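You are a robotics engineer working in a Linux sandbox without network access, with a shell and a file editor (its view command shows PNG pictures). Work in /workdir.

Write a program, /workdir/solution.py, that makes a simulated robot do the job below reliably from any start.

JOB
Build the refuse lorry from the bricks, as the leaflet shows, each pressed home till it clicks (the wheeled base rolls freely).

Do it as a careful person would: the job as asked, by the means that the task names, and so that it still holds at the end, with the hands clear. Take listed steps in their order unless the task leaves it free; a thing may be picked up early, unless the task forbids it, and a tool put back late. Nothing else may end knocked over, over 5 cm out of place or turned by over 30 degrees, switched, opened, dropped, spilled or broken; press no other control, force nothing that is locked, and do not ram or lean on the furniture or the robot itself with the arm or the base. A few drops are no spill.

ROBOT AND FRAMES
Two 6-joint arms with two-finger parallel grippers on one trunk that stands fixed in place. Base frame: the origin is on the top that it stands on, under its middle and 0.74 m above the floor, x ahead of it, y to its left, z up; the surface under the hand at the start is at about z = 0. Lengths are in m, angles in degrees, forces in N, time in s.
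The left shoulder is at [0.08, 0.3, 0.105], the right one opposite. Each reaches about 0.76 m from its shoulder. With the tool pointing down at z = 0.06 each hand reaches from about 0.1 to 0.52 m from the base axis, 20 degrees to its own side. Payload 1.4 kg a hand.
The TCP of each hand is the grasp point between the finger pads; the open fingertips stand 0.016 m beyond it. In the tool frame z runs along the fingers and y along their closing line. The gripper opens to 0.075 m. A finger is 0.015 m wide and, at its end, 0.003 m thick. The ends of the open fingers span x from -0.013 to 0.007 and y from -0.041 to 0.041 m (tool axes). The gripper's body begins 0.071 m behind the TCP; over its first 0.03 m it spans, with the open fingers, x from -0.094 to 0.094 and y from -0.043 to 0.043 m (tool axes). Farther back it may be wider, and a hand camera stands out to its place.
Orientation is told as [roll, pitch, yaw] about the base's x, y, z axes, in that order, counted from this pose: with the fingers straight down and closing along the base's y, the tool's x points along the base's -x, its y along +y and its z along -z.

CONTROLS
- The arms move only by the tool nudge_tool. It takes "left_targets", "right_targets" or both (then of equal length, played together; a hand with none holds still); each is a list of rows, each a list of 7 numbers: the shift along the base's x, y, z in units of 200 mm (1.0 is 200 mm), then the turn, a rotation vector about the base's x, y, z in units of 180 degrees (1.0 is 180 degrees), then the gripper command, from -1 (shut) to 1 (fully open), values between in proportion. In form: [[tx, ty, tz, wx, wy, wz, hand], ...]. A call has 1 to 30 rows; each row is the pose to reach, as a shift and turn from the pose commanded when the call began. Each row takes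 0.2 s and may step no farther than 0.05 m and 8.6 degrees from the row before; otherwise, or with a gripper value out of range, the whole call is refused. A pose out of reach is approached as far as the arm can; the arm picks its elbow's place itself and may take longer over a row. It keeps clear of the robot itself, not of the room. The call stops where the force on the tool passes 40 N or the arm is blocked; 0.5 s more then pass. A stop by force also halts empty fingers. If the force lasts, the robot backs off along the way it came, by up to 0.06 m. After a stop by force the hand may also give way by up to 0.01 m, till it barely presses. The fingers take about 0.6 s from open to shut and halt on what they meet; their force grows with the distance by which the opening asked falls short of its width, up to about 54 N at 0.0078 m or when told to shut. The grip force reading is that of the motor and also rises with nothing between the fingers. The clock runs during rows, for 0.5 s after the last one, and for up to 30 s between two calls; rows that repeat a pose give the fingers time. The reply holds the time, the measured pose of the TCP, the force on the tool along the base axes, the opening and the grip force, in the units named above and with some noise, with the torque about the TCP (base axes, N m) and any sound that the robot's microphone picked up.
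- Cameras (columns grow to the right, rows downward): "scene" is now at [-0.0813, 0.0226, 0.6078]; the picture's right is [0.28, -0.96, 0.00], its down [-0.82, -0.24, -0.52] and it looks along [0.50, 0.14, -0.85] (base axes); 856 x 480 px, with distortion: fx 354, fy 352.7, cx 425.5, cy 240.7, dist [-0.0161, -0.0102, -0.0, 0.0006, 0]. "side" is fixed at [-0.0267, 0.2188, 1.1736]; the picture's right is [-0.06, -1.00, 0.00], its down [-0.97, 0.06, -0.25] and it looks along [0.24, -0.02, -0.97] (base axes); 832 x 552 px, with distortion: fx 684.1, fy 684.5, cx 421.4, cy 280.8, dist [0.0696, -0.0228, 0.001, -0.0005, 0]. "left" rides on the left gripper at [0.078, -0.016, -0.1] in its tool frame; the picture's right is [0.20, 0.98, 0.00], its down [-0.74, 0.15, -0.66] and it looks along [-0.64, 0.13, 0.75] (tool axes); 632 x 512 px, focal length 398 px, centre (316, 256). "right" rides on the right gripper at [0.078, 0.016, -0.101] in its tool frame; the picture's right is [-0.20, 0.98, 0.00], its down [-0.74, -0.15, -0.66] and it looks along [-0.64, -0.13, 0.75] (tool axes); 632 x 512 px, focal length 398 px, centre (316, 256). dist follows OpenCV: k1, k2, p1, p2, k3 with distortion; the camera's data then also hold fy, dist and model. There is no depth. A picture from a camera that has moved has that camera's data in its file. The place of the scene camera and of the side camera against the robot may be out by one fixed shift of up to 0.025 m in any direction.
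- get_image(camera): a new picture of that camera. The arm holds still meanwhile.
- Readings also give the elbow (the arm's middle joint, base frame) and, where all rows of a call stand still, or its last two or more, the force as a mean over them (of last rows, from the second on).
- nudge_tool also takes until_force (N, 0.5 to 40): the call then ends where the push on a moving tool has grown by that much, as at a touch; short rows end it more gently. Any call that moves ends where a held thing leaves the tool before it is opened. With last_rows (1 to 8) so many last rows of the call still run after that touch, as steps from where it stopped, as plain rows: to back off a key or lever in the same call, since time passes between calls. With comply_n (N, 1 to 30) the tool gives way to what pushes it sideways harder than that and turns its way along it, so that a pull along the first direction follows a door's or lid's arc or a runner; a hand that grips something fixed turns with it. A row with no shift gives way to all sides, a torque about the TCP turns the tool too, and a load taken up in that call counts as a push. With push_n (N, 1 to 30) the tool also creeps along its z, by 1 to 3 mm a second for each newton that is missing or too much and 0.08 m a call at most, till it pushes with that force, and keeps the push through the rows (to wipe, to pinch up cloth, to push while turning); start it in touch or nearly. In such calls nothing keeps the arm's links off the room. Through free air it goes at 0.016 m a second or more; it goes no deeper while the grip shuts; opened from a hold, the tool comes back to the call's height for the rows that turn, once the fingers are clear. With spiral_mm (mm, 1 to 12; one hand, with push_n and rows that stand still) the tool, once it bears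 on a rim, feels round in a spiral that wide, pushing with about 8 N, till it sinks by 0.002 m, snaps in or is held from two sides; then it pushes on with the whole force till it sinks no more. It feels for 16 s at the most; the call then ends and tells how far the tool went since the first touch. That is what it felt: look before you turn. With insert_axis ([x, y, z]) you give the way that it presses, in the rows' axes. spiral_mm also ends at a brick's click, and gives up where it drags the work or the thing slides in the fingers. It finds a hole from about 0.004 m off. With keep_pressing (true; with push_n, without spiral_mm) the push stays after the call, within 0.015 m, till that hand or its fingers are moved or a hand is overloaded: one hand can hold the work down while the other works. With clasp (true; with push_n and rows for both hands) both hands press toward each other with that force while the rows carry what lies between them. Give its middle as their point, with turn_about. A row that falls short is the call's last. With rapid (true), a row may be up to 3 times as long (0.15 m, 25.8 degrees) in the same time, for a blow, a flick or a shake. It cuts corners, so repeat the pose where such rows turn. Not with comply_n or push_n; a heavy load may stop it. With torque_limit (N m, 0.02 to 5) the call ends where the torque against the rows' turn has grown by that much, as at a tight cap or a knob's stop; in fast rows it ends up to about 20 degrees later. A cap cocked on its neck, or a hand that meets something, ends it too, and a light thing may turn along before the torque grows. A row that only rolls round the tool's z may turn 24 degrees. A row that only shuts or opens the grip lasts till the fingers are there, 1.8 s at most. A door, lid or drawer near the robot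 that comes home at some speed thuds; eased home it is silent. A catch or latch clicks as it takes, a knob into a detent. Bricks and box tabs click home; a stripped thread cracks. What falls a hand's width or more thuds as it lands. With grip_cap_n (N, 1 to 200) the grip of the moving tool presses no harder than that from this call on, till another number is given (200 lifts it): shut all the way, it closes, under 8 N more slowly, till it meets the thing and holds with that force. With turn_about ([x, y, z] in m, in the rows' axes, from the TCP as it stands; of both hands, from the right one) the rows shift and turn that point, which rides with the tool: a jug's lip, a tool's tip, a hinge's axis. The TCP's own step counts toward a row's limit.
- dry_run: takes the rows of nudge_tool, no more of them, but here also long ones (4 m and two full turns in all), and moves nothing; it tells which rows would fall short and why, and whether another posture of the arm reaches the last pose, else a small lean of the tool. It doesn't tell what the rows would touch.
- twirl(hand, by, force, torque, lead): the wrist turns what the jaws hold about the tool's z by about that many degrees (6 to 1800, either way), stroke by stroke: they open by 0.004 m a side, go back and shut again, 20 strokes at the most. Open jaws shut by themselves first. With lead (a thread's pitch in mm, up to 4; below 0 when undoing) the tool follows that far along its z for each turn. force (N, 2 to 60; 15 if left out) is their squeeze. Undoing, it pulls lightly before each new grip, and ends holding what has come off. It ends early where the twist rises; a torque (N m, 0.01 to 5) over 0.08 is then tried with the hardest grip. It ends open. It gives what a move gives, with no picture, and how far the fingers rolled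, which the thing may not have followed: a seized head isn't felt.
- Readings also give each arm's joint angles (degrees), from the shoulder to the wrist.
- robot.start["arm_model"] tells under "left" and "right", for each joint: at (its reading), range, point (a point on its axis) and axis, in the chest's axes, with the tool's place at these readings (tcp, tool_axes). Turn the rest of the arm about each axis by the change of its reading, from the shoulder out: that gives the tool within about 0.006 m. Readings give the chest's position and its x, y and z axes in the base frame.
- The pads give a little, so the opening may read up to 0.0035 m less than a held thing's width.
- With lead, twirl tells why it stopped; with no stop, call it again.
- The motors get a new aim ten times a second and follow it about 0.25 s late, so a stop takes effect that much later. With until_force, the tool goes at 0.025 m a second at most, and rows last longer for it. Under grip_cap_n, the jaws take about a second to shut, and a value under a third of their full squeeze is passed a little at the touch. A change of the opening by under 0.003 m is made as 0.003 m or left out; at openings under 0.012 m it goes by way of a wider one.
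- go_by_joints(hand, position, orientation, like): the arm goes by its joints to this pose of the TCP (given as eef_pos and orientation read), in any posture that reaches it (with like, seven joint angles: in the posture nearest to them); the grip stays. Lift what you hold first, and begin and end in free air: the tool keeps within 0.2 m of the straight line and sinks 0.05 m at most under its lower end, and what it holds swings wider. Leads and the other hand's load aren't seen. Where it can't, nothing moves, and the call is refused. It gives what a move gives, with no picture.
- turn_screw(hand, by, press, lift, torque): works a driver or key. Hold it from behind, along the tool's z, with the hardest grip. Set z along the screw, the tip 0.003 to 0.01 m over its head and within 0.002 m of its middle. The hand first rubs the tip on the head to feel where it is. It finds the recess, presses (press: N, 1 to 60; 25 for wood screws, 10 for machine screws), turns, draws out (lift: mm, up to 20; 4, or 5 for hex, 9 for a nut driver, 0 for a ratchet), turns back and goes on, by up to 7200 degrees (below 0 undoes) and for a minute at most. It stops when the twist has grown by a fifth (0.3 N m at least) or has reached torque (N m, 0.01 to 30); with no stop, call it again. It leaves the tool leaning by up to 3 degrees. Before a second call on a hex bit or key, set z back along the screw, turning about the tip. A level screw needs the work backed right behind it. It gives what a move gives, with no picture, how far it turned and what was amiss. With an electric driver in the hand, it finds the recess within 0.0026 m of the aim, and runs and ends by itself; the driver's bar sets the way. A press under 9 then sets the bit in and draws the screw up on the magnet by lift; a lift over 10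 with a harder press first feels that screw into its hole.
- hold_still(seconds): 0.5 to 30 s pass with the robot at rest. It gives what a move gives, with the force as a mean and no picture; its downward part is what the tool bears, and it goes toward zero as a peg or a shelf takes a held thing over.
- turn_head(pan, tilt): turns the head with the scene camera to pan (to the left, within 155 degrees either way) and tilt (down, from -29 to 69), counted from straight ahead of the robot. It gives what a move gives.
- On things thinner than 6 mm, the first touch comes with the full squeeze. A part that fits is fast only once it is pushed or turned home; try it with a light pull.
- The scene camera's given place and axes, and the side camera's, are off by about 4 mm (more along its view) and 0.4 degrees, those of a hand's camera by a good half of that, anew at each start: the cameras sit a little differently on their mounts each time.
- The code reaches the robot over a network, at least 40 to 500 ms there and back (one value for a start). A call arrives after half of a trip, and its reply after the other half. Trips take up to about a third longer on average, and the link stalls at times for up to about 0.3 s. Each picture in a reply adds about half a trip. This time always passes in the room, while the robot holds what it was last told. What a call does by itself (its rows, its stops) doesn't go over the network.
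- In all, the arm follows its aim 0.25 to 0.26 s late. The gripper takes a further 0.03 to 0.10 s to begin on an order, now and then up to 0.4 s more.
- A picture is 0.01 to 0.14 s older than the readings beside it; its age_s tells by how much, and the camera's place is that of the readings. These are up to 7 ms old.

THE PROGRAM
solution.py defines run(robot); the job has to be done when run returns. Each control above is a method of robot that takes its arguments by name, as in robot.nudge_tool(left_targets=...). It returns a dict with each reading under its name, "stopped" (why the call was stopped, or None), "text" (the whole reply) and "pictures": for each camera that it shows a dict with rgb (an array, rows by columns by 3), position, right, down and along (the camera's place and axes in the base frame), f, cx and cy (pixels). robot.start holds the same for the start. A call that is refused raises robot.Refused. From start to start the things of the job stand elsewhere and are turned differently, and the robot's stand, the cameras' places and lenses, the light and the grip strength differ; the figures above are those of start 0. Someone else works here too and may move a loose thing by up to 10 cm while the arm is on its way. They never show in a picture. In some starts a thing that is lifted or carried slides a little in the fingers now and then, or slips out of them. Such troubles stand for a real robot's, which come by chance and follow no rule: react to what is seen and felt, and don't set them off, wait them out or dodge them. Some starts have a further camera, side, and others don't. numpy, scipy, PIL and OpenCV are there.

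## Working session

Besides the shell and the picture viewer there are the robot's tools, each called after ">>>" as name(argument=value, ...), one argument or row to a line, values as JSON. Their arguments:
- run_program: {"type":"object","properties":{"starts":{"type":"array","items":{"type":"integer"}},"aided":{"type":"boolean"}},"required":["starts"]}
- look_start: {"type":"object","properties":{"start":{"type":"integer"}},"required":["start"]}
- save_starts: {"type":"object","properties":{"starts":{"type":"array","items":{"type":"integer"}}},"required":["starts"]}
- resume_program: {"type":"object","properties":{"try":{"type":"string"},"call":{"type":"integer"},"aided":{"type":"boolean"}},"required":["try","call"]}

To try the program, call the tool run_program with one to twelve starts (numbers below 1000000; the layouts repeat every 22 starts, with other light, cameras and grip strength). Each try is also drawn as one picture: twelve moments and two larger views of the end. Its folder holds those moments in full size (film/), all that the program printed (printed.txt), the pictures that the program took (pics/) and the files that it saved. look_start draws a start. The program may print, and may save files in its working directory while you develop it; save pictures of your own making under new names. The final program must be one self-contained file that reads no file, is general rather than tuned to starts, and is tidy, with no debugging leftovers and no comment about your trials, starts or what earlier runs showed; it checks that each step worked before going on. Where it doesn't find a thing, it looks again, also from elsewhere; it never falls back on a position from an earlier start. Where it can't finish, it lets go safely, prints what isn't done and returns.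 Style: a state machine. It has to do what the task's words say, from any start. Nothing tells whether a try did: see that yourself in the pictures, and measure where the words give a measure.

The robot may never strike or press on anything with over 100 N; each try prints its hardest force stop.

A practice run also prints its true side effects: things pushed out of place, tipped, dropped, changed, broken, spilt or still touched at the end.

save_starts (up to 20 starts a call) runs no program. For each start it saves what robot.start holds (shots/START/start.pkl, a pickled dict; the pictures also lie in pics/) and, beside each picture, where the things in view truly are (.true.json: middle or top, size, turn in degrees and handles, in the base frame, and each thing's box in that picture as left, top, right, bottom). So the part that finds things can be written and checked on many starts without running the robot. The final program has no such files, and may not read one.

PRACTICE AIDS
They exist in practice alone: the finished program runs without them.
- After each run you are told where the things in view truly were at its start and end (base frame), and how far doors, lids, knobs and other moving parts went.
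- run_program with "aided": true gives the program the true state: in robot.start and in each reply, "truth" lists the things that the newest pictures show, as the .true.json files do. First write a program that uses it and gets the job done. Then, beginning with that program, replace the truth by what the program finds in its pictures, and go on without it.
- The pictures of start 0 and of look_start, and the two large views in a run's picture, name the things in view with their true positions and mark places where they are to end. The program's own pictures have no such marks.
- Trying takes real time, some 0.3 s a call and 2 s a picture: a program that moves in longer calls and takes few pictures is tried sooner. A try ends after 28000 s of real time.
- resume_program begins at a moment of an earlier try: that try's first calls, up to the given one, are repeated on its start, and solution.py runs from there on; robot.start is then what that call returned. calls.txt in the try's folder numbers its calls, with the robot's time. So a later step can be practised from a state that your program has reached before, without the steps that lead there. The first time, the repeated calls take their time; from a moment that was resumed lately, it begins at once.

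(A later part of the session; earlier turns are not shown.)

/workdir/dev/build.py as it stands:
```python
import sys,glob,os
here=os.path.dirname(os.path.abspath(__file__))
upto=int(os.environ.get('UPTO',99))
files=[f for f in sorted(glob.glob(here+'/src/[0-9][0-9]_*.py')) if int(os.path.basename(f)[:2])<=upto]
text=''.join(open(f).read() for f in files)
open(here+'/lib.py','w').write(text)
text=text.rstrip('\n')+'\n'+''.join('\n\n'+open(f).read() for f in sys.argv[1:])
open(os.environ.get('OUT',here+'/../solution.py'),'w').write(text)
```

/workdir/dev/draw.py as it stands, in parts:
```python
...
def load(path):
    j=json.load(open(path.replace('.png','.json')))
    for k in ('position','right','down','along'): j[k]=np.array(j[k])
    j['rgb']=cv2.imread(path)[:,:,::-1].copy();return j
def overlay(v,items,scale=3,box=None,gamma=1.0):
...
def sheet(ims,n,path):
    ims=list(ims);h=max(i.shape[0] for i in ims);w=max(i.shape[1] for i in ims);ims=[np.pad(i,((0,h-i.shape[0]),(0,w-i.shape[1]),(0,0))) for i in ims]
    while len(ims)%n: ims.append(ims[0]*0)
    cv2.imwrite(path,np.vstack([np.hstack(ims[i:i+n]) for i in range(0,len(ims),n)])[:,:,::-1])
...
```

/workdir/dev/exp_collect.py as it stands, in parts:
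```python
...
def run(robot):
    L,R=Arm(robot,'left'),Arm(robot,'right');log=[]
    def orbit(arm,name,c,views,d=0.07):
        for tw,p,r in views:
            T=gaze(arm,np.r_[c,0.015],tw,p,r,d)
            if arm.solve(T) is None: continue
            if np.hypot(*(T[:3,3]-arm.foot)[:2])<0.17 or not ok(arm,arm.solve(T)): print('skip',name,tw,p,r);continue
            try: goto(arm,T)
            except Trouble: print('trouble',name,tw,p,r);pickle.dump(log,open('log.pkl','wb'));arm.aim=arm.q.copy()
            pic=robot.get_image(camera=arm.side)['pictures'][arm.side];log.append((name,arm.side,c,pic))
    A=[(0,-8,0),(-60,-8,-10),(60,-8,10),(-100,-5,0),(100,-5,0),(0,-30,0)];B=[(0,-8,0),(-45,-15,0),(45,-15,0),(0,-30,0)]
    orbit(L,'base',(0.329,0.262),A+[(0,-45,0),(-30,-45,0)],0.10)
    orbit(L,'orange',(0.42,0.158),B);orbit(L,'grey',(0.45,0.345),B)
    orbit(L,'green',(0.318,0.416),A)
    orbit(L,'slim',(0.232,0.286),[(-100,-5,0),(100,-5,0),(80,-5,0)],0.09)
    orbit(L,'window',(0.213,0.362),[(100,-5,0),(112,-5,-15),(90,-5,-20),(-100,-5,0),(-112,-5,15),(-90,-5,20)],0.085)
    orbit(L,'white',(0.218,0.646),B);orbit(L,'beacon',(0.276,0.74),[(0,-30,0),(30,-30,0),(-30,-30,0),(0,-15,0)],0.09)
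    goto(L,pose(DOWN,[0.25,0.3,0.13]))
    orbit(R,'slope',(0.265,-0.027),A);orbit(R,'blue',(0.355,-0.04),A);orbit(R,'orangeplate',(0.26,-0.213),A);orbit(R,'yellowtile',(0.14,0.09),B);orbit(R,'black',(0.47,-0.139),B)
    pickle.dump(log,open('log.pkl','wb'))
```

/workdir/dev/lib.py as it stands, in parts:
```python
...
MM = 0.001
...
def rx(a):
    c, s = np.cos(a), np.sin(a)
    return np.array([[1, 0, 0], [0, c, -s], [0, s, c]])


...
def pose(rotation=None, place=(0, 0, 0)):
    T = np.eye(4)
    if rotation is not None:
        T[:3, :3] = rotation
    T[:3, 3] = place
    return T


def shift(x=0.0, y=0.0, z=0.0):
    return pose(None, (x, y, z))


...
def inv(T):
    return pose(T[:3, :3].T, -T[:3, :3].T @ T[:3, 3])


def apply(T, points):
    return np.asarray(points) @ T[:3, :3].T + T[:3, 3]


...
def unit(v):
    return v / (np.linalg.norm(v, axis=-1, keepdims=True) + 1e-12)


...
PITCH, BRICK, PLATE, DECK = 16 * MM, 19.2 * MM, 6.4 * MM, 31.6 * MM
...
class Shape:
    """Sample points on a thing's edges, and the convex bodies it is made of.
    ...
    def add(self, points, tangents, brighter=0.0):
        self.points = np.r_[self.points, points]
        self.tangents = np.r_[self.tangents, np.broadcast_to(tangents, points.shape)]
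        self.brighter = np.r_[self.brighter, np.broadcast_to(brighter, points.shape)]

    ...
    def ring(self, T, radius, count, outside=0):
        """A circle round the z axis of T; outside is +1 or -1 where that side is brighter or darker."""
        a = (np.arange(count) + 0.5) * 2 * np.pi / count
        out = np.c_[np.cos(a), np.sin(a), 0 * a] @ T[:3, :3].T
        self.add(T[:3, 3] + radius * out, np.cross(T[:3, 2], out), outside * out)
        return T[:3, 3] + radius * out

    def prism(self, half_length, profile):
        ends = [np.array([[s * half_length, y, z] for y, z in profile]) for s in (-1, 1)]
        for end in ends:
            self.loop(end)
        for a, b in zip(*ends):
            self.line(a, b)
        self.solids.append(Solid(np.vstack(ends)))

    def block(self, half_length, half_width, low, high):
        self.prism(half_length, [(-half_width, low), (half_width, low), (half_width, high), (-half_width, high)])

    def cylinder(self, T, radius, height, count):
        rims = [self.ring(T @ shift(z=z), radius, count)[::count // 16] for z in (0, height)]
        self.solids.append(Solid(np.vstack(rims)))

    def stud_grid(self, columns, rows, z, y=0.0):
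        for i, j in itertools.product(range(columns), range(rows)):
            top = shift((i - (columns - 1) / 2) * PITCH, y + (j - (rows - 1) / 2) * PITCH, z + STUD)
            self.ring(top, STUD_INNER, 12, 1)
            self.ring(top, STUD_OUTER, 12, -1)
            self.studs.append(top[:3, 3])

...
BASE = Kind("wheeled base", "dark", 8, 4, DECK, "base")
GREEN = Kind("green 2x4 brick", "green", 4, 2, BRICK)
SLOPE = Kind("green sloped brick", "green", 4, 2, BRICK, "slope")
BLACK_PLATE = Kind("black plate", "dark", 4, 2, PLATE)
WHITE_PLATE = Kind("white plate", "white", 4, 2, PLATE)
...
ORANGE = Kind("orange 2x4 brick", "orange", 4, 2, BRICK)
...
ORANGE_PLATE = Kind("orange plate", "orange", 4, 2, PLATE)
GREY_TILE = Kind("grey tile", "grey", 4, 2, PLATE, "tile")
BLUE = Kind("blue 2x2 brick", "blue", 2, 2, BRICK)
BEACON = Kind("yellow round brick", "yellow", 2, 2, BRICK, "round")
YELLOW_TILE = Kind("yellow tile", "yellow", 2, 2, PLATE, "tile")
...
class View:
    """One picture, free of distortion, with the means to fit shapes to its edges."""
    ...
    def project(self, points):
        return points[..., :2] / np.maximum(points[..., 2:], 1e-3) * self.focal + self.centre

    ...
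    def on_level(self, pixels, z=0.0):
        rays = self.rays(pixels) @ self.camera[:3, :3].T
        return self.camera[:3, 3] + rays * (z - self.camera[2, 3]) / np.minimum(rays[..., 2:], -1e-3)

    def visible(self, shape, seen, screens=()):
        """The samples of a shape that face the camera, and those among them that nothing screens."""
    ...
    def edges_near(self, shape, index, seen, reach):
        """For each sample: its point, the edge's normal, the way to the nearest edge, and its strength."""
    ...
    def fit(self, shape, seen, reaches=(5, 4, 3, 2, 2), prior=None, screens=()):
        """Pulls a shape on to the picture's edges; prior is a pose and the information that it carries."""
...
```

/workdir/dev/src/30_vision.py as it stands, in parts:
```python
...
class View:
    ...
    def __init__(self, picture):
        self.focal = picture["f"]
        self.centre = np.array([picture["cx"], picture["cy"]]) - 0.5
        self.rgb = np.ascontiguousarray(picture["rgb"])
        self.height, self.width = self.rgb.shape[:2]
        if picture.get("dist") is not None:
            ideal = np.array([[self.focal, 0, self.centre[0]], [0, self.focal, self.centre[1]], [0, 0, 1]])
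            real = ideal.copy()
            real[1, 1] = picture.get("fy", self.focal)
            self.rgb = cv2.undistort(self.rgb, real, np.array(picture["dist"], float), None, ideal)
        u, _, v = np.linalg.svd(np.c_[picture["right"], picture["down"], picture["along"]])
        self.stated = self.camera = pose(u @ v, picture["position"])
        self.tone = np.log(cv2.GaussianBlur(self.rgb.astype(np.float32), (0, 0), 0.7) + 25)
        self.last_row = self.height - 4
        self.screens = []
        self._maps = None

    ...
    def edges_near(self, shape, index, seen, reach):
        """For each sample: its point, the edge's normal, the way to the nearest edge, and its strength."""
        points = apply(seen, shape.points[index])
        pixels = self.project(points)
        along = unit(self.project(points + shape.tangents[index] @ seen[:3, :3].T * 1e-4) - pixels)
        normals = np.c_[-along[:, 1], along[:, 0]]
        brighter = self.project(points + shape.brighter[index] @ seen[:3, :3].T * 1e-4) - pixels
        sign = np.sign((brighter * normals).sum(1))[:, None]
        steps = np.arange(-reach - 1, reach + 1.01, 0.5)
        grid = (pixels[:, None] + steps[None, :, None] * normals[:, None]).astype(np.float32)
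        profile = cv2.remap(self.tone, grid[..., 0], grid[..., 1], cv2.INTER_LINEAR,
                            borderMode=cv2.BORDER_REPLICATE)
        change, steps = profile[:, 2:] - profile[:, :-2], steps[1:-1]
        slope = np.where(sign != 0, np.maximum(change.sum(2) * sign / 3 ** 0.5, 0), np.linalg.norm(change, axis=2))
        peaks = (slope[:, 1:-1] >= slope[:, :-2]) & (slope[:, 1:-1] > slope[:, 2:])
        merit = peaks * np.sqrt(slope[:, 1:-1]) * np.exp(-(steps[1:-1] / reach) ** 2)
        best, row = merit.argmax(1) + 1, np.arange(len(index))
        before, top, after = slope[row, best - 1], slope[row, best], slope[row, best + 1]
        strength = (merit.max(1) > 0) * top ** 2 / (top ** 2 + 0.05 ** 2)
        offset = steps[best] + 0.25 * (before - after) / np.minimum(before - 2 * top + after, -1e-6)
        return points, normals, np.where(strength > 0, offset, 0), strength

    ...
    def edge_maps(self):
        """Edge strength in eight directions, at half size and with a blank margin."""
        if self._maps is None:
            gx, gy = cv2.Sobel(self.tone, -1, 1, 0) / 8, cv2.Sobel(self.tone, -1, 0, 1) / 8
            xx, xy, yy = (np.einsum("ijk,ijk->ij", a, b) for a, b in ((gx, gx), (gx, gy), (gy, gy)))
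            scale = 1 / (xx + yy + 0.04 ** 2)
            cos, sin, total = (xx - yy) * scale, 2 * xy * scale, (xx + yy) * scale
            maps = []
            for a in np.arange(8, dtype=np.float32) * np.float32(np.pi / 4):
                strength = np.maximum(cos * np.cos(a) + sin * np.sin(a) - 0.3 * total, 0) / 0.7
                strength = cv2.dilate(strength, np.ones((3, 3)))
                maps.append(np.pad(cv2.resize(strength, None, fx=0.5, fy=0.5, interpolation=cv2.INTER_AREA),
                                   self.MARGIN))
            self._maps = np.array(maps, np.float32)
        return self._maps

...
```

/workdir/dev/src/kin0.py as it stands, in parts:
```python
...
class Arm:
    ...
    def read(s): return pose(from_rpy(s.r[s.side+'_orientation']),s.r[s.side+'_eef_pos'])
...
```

```bash
cd /workdir; cat > /tmp/b4.py <<'EOF'
import sys;sys.path.insert(0,'dev');from draw import *
F=pickle.load(open('/tmp/fits.pkl','rb'))
P0=dict(stud=4.3,ro=4.7,ri=2.8,seam=0.1,dh=0.0,lip=5.0,knee=0.0,thick=6.4,wx=48,wr=14.5,wi=33,wo=45,wz=14.5-32,hub=7.5,rr=15.8)
def make(k,p):
    lib.STUD,lib.STUD_OUTER,lib.STUD_INNER=p['stud']*MM,p['ro']*MM,p['ri']*MM
    s=Shape()
    def line(a,b):
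        n=max(1,int(round(np.linalg.norm(b-a)/(3.2*MM)+0.2)))*2
        s.add(a+np.outer((np.arange(n)+0.5)/n,b-a),unit(b-a))
    s.line=line
    x,y=k.length/2-p['seam']*MM,k.width/2-p['seam']*MM;h=k.height+p['dh']*MM
    if k.form=='slope':
        s.prism(x,[(-y,0),(y,0),(y,h),(p['knee']*MM,h),(-y,p['lip']*MM)]);s.stud_grid(4,1,h,PITCH/2);return s
    if k.form=='round': s.cylinder(pose(),p['rr']*MM,h,64)
    elif k.form=='base':
        h=k.height;s.block(x,y,h-p['thick']*MM,h)
        for a,b in itertools.product((-1,1),(-1,1)):
            hub=pose(rx(-b*np.pi/2),(a*p['wx']*MM,b*p['wi']*MM,h+p['wz']*MM));s.cylinder(hub,p['wr']*MM,(p['wo']-p['wi'])*MM,32)
            s.ring(hub@shift(z=(p['wo']-p['wi'])*MM),p['hub']*MM,16,-1)
    else: s.block(x,y,0,h)
    if k.form!='tile': s.stud_grid(round(k.length/PITCH),round(k.width/PITCH),h)
    return s
K=dict(base=BASE,orange=ORANGE,grey=GREY_TILE,green=GREEN,white=WHITE_PLATE,beacon=BEACON,slope=SLOPE,blue=BLUE,orangeplate=ORANGE_PLATE,yellowtile=YELLOW_TILE,black=BLACK_PLATE)
def solve(n,names,p,F=F):
    k=K[n];views=[[v,f.seen] for m,v,f in F if m==n];p=dict(p)
    for reach in (5,4,3,3,2,2,2,2):
        s=make(k,p);D=[(make(k,{**p,a:p[a]+1e-4}).points-s.points)/1e-4 for a in names];make(k,p)
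        N=np.eye(len(names))*0.5;b=np.zeros(len(names));sc=[]
        for it in views:
            v=it[0];f=v.fit(s,it[1],(reach,reach));seen=it[1]=f.seen;sc.append(f.score)
            idx,_=v.visible(s,seen);pts,nor,off,st=v.edges_near(s,idx,seen,reach)
            pull=np.c_[nor,-(nor*pts[:,:2]).sum(1)/pts[:,2]]*v.focal/pts[:,2:]@seen[:3,:3]
            J=np.c_[pull,np.cross(s.points[idx],pull)];G=np.array([(d[idx]*pull).sum(1) for d in D]).T
            w=st/(1+(off/(0.3*reach))**2);A=np.linalg.inv(J.T@(J*w[:,None]));C=G.T@(J*w[:,None])
            N+=G.T@(G*w[:,None])-C@A@C.T;b+=G.T@(w*off)-C@A@(J.T@(w*off))
        d=np.linalg.solve(N,b)
        for a,x in zip(names,d): p[a]+=x
    print(n,{a:round(float(p[a]),2) for a in names},np.round(sc,2));return p,views
if __name__=='__main__':
  c=['stud','ro','ri','seam','dh']
  for n in ('green','orange','blue','white','orangeplate','black'): solve(n,c,P0)
  solve('grey',['seam','dh'],P0);solve('yellowtile',['dh'],P0)
  solve('slope',c+['lip','knee'],P0);solve('beacon',['stud','ro','ri','dh','rr'],P0)
  p,views=solve('base',['stud','ro','ri','seam','thick','wx','wr','wi','wo','wz','hub'],P0)
  s=make(BASE,p);sheet([overlay(v,[(s,x)],3,(900,600),0.5) for v,x in (views[0],views[3],views[4],views[1])],2,'dev/t.png')
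EOF
python3 /tmp/b4.py
```

```text
green {'stud': 4.36, 'ro': 4.64, 'ri': 2.81, 'seam': 0.33, 'dh': -0.46} [0.91 0.88 0.92 0.92 0.8 ]
orange {'stud': 4.38, 'ro': 4.65, 'ri': 2.78, 'seam': 0.34, 'dh': -0.27} [0.89 0.85 0.85 0.88]
blue {'stud': 4.22, 'ro': 4.69, 'ri': 2.72, 'seam': 0.49, 'dh': -0.59} [0.82 0.81 0.81 0.85 0.83]
white {'stud': 4.2, 'ro': 4.66, 'ri': 2.72, 'seam': 0.16, 'dh': -0.66} [0.91 0.91 0.91 0.86]
orangeplate {'stud': 4.82, 'ro': 4.65, 'ri': 2.74, 'seam': 0.49, 'dh': -1.07} [0.85 0.86 0.91 0.83]
black {'stud': 4.49, 'ro': 4.71, 'ri': 2.83, 'seam': 0.52, 'dh': -0.83} [0.85 0.84 0.81 0.81]
grey {'seam': 0.22, 'dh': -0.4} [0.65 0.82 0.79 0.84]
yellowtile {'dh': -0.81} [0.88 0.87 0.8  0.89]
slope {'stud': 4.14, 'ro': 4.66, 'ri': 2.75, 'seam': 0.31, 'dh': 0.09, 'lip': 6.28, 'knee': 0.16} [0.84 0.84 0.85 0.88 0.76]
beacon {'stud': 4.2, 'ro': 4.71, 'ri': 2.62, 'dh': -0.15, 'rr': 14.92} [0.87 0.86 0.84 0.89]
base {'stud': 4.35, 'ro': 4.67, 'ri': 2.73, 'seam': 0.24, 'thick': 9.82, 'wx': 49.07, 'wr': 13.35, 'wi': 33.64, 'wo': 46.29, 'wz': -17.78, 'hub': 7.89} [0.9  0.87 0.85 0.87 0.84]
```

View /workdir/dev/t.png

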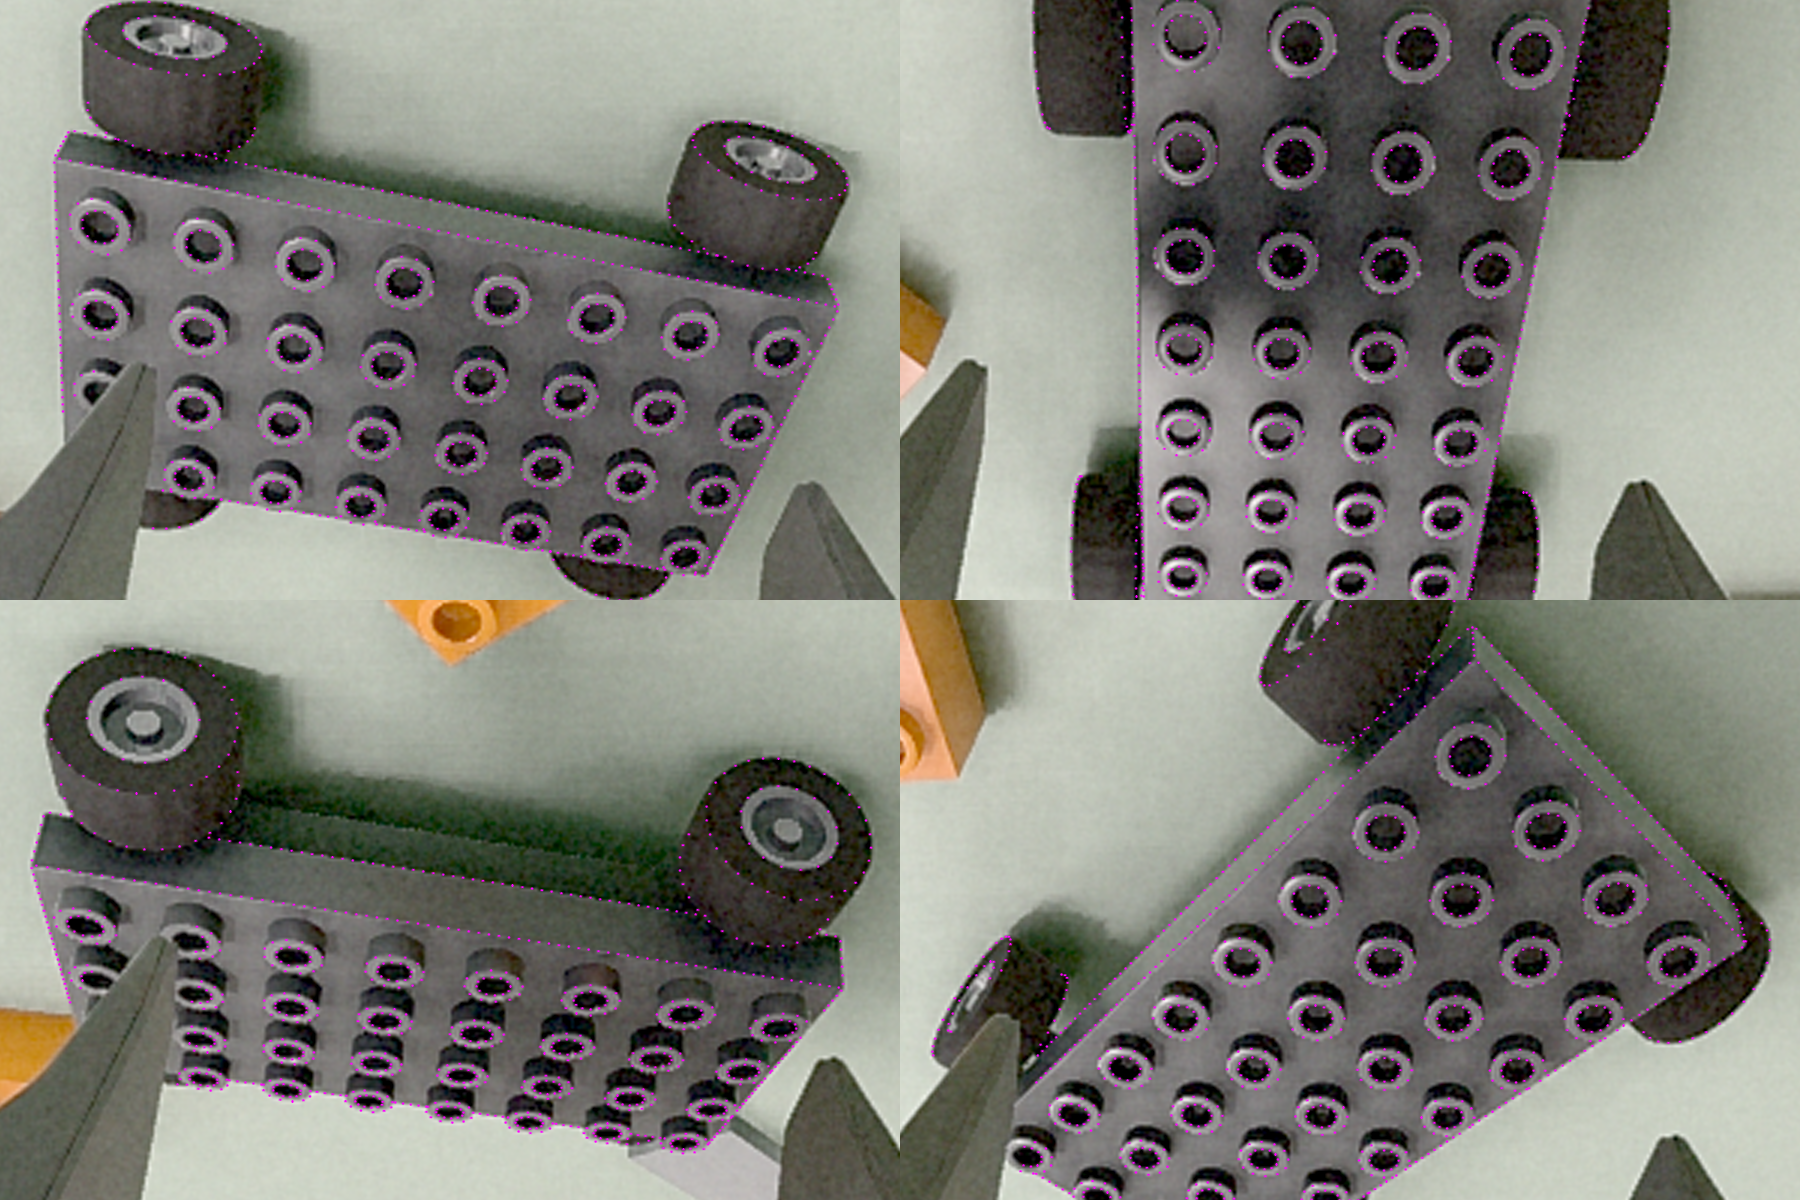

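```bash
cd /workdir; python3 - <<'EOF'
p='dev/src/30_vision.py';s=open(p).read()
s=s.replace("self.tone = np.log(cv2.GaussianBlur(self.rgb.astype(np.float32), (0, 0), 0.7) + 25)","self.smooth = cv2.GaussianBlur(self.rgb.astype(np.float32), (0, 0), 0.7) + 25")
s=s.replace("""        profile = cv2.remap(self.tone, grid[..., 0], grid[..., 1], cv2.INTER_LINEAR,
                            borderMode=cv2.BORDER_REPLICATE)
""","""        profile = cv2.remap(self.smooth, grid[..., 0], grid[..., 1], cv2.INTER_CUBIC,
                            borderMode=cv2.BORDER_REPLICATE)
        profile /= profile.mean(1, keepdims=True)
""")
s=s.replace("gx, gy = cv2.Sobel(self.tone, -1, 1, 0) / 8, cv2.Sobel(self.tone, -1, 0, 1) / 8","tone = np.log(self.smooth)\n            gx, gy = cv2.Sobel(tone, -1, 1, 0) / 8, cv2.Sobel(tone, -1, 0, 1) / 8")
open(p,'w').write(s)
EOF
python3 dev/build.py; python3 /tmp/b3.py > /dev/null; python3 /tmp/b4.py
```

```text
green {'stud': 4.35, 'ro': 4.6, 'ri': 2.91, 'seam': 0.25, 'dh': -0.33} [0.91 0.89 0.93 0.94 0.81]
orange {'stud': 4.29, 'ro': 4.6, 'ri': 2.88, 'seam': 0.27, 'dh': -0.2} [0.92 0.87 0.89 0.9 ]
blue {'stud': 4.26, 'ro': 4.63, 'ri': 2.85, 'seam': 0.36, 'dh': -0.4} [0.83 0.83 0.82 0.89 0.84]
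white {'stud': 4.23, 'ro': 4.62, 'ri': 2.84, 'seam': 0.21, 'dh': -0.63} [0.92 0.93 0.92 0.89]
orangeplate {'stud': 4.5, 'ro': 4.59, 'ri': 2.87, 'seam': 0.33, 'dh': -0.65} [0.89 0.89 0.92 0.85]
black {'stud': 4.44, 'ro': 4.65, 'ri': 2.94, 'seam': 0.37, 'dh': -0.64} [0.86 0.86 0.83 0.81]
grey {'seam': 0.19, 'dh': -0.24} [0.66 0.85 0.81 0.87]
yellowtile {'dh': -0.29} [0.91 0.91 0.81 0.89]
slope {'stud': 4.04, 'ro': 4.59, 'ri': 2.87, 'seam': 0.24, 'dh': 0.24, 'lip': 6.61, 'knee': 0.11} [0.85 0.86 0.87 0.89 0.78]
beacon {'stud': 4.65, 'ro': 4.63, 'ri': 2.75, 'dh': -0.1, 'rr': 15.45} [0.91 0.87 0.87 0.89]
base {'stud': 4.32, 'ro': 4.6, 'ri': 2.91, 'seam': 0.25, 'thick': 9.83, 'wx': 49.05, 'wr': 13.45, 'wi': 33.66, 'wo': 46.39, 'wz': -17.77, 'hub': 7.76} [0.92 0.89 0.87 0.89 0.88]
```

```bash
cd /workdir; cat > /tmp/b5.py <<'EOF'
import sys;sys.path.insert(0,'dev');from draw import *
ims=[]
for s in (1,2,3,5,7,8,10,12,13,15,16,21):
    v=View(pickle.load(open(f'shots/{s}/start.pkl','rb'))['pictures']['scene'])
    L=np.log(cv2.GaussianBlur(v.rgb.astype(np.float32),(0,0),1.5)+8);u=L[...,1]-(L[...,0]+L[...,2])/2
    px=np.dstack(np.meshgrid(np.arange(v.width),np.arange(v.height)));P=v.on_level(px);m=(np.abs(P[...,0]-0.2)<0.15)&(np.abs(P[...,1])<0.2)
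    u0=np.median(u[m]);print(s,round(u0,3),np.median(v.rgb[m],0))
    g=cv2.applyColorMap(np.clip((u-u0)*700+160,0,255).astype(np.uint8),cv2.COLORMAP_TURBO)[:,:,::-1]
    ims+=[cv2.resize(x,None,fx=0.37,fy=0.37,interpolation=cv2.INTER_AREA) for x in (v.rgb,g)]
sheet(ims,6,'dev/t.png')
EOF
python3 /tmp/b5.py
```

```text
1 0.102 [132. 148. 134.]
2 0.092 [160. 172. 153.]
3 0.101 [145. 157. 138.]
5 0.087 [159. 167. 146.]
7 0.106 [143. 156. 137.]
8 0.095 [129. 144. 131.]
10 0.11 [145. 158. 137.]
12 0.117 [125. 141. 124.]
13 0.099 [151. 164. 145.]
15 0.113 [111. 127. 114.]
16 0.114 [133. 151. 135.]
21 0.107 [135. 151. 135.]
```

View /workdir/dev/t.png

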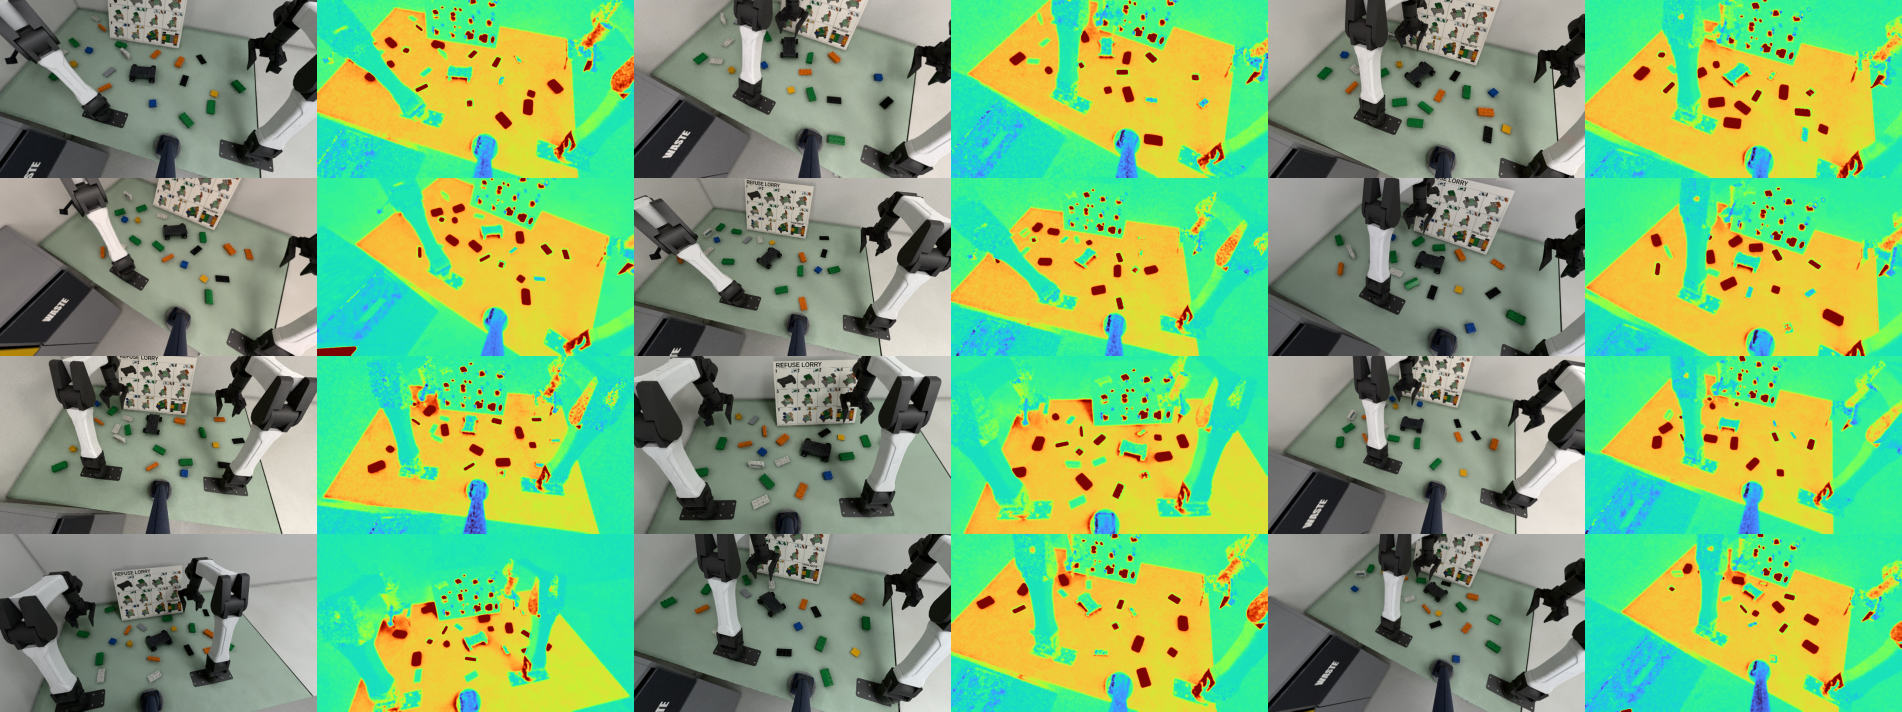

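```bash
cd /workdir
cat > /tmp/b6.py <<'EOF'
import sys;sys.path.insert(0,'dev');from draw import *
import collections
D=collections.defaultdict(list)
for s in range(22):
  for cam in('left','right','scene'):
    p=load(f'shots/{s}/pics/000_{cam}.png');im=p['rgb'];T=json.load(open(f'shots/{s}/pics/000_{cam}.true.json'))['things']
    L=np.log(cv2.GaussianBlur(im.astype(np.float32),(0,0),1.0)+8);r,g,b=L.transpose(2,0,1);F=np.dstack([g-(r+b)/2,r-b,L.mean(2),r-g])
    m=(F[...,0]>0.05)&(F[...,0]<0.2)&(F[...,2]>np.log(70));F0=np.median(F[m],0);D['table'].append(F0)
    for t in T:
        if 'box' in t:
            l,u,rr,d=t['box'];w,h=rr-l,d-u
            if min(w,h)<14: continue
            D[t['name']].append(np.median((F-F0)[u+h*2//5:d-h*2//5+1,l+w*2//5:rr-w*2//5+1].reshape(-1,4),0))
for k,v in D.items(): v=np.array(v);print(k[:32].ljust(32),len(v),*[np.percentile(v[:,i],[5,25,50,95]) for i in range(4)])
F=pickle.load(open('/tmp/fits.pkl','rb'))
for n,v,f in F:
    if n in('beacon','blue','yellowtile','orangeplate'):
        L=np.log(cv2.GaussianBlur(v.rgb.astype(np.float32),(0,0),1.0)+8);r,g,b=L.transpose(2,0,1);G=np.dstack([g-(r+b)/2,r-b,L.mean(2),r-g])
        m=(G[...,0]>0.05)&(G[...,0]<0.2)&(G[...,2]>np.log(70));x,y=v.project(apply(f.seen,[[0,0,0.005]]))[0].astype(int);print(n,np.median((G-np.median(G[m],0))[y-8:y+8,x-8:x+8].reshape(-1,4),0),end='; ')
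v=View(pickle.load(open('shots/0/start.pkl','rb'))['pictures']['scene'])
ims=[]
for s,cam in ((0,'scene'),(12,'scene'),(0,'side')):
    v=View(pickle.load(open(f'shots/{s}/start.pkl','rb'))['pictures'][cam])
    X,Y=np.meshgrid(np.arange(0.2,-0.1,-0.0007),np.arange(0.5,-0.5,-0.0007),indexing='ij');px=v.project(apply(inv(v.camera),np.dstack([X,Y,0*X]))).astype(np.float32)
    im=cv2.remap((255*(v.rgb/255.)**0.6).astype(np.uint8),px[...,0],px[...,1],cv2.INTER_CUBIC)
    for x in np.arange(-0.1,0.2,0.05): im[int((0.2-x)/0.0007)%len(im),::4]=(255,0,255)
    for y in np.arange(-0.45,0.5,0.05): im[::4,int((0.5-y)/0.0007)]=(255,0,255)
    for c in((0.06,0.3),(0.06,-0.3),(0,0)): cv2.circle(im,(int((0.5-c[1])/0.0007),int((0.2-c[0])/0.0007)),4,(255,255,0),-1)
    ims.append(im)
sheet(ims,1,'dev/t.png')
EOF
python3 /tmp/b6.py
```

```text
table                            66 [0.1  0.1  0.11 0.12] [-0.03 -0.    0.03  0.1 ] [4.84 4.92 5.   5.22] [-0.12 -0.11 -0.09 -0.05]
dark grey wheeled base           35 [-0.12 -0.11 -0.1  -0.08] [-0.12 -0.08 -0.06 -0.02] [-1.53 -1.47 -1.36 -0.84] [0.05 0.07 0.07 0.09]
green two-by-four brick          140 [0.83 1.09 1.18 1.3 ] [-1.15 -1.   -0.95 -0.47] [-1.61 -1.46 -1.36 -1.01] [-1.85 -1.72 -1.65 -1.06]
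green two-by-four sloped brick   27 [0.41 0.94 1.05 1.22] [-1.06 -0.99 -0.83 -0.19] [-1.42 -1.2  -1.1  -0.34] [-1.74 -1.66 -1.47 -0.51]
orange one-by-four brick         40 [0.25 0.33 0.39 0.53] [2.11 2.24 2.42 2.6 ] [-1.23 -1.08 -0.92 -0.79] [0.74 0.79 0.8  0.83]
grey two-by-four building tile   25 [-0.11 -0.11 -0.1  -0.09] [-0.05 -0.04 -0.04 -0.03] [-0.59 -0.31 -0.27 -0.1 ] [0.07 0.08 0.08 0.09]
black two-by-four building plate 52 [-0.15 -0.12 -0.1  -0.05] [-0.04  0.02  0.06  0.19] [-2.51 -2.23 -2.15 -1.82] [0.08 0.11 0.14 0.19]
orange two-by-four brick         26 [0.2  0.33 0.4  0.48] [2.01 2.33 2.45 2.62] [-1.   -0.9  -0.86 -0.63] [0.8  0.81 0.82 0.84]
white two-by-four building plate 45 [-0.09 -0.09 -0.09 -0.07] [0.04 0.05 0.05 0.07] [-0.21  0.    0.06  0.21] [0.1  0.11 0.12 0.12]
white one-by-four window frame   20 [-0.09 -0.08 -0.06  0.  ] [-0.13 -0.07  0.01  0.06] [-0.64 -0.4  -0.14  0.09] [-0.07 -0.    0.07  0.12]
beacon [ 0.81  2.44 -1.09  0.41]; beacon [ 0.85  2.54 -1.03  0.41]; beacon [ 0.85  2.53 -1.04  0.41]; beacon [ 0.85  2.56 -0.95  0.42]; blue [ 0.18 -2.05 -1.25 -1.2 ]; blue [ 0.07 -1.84 -1.22 -0.98]; blue [ 0.2  -2.06 -1.32 -1.23]; blue [ 0.29 -2.27 -1.31 -1.42]; blue [ 0.28 -2.14 -1.37 -1.35]; orangeplate [ 0.33  2.27 -0.91  0.81]; orangeplate [ 0.16  1.92 -0.93  0.8 ]; orangeplate [ 0.51  2.66 -1.05  0.81]; orangeplate [ 0.52  2.7  -1.21  0.83]; yellowtile [ 0.91  2.67 -0.82  0.43]; yellowtile [ 1.08  3.01 -0.92  0.43]; yellowtile [ 0.59  2.03 -0.81  0.43]; yellowtile [ 0.52  1.88 -0.79  0.42]; 
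```

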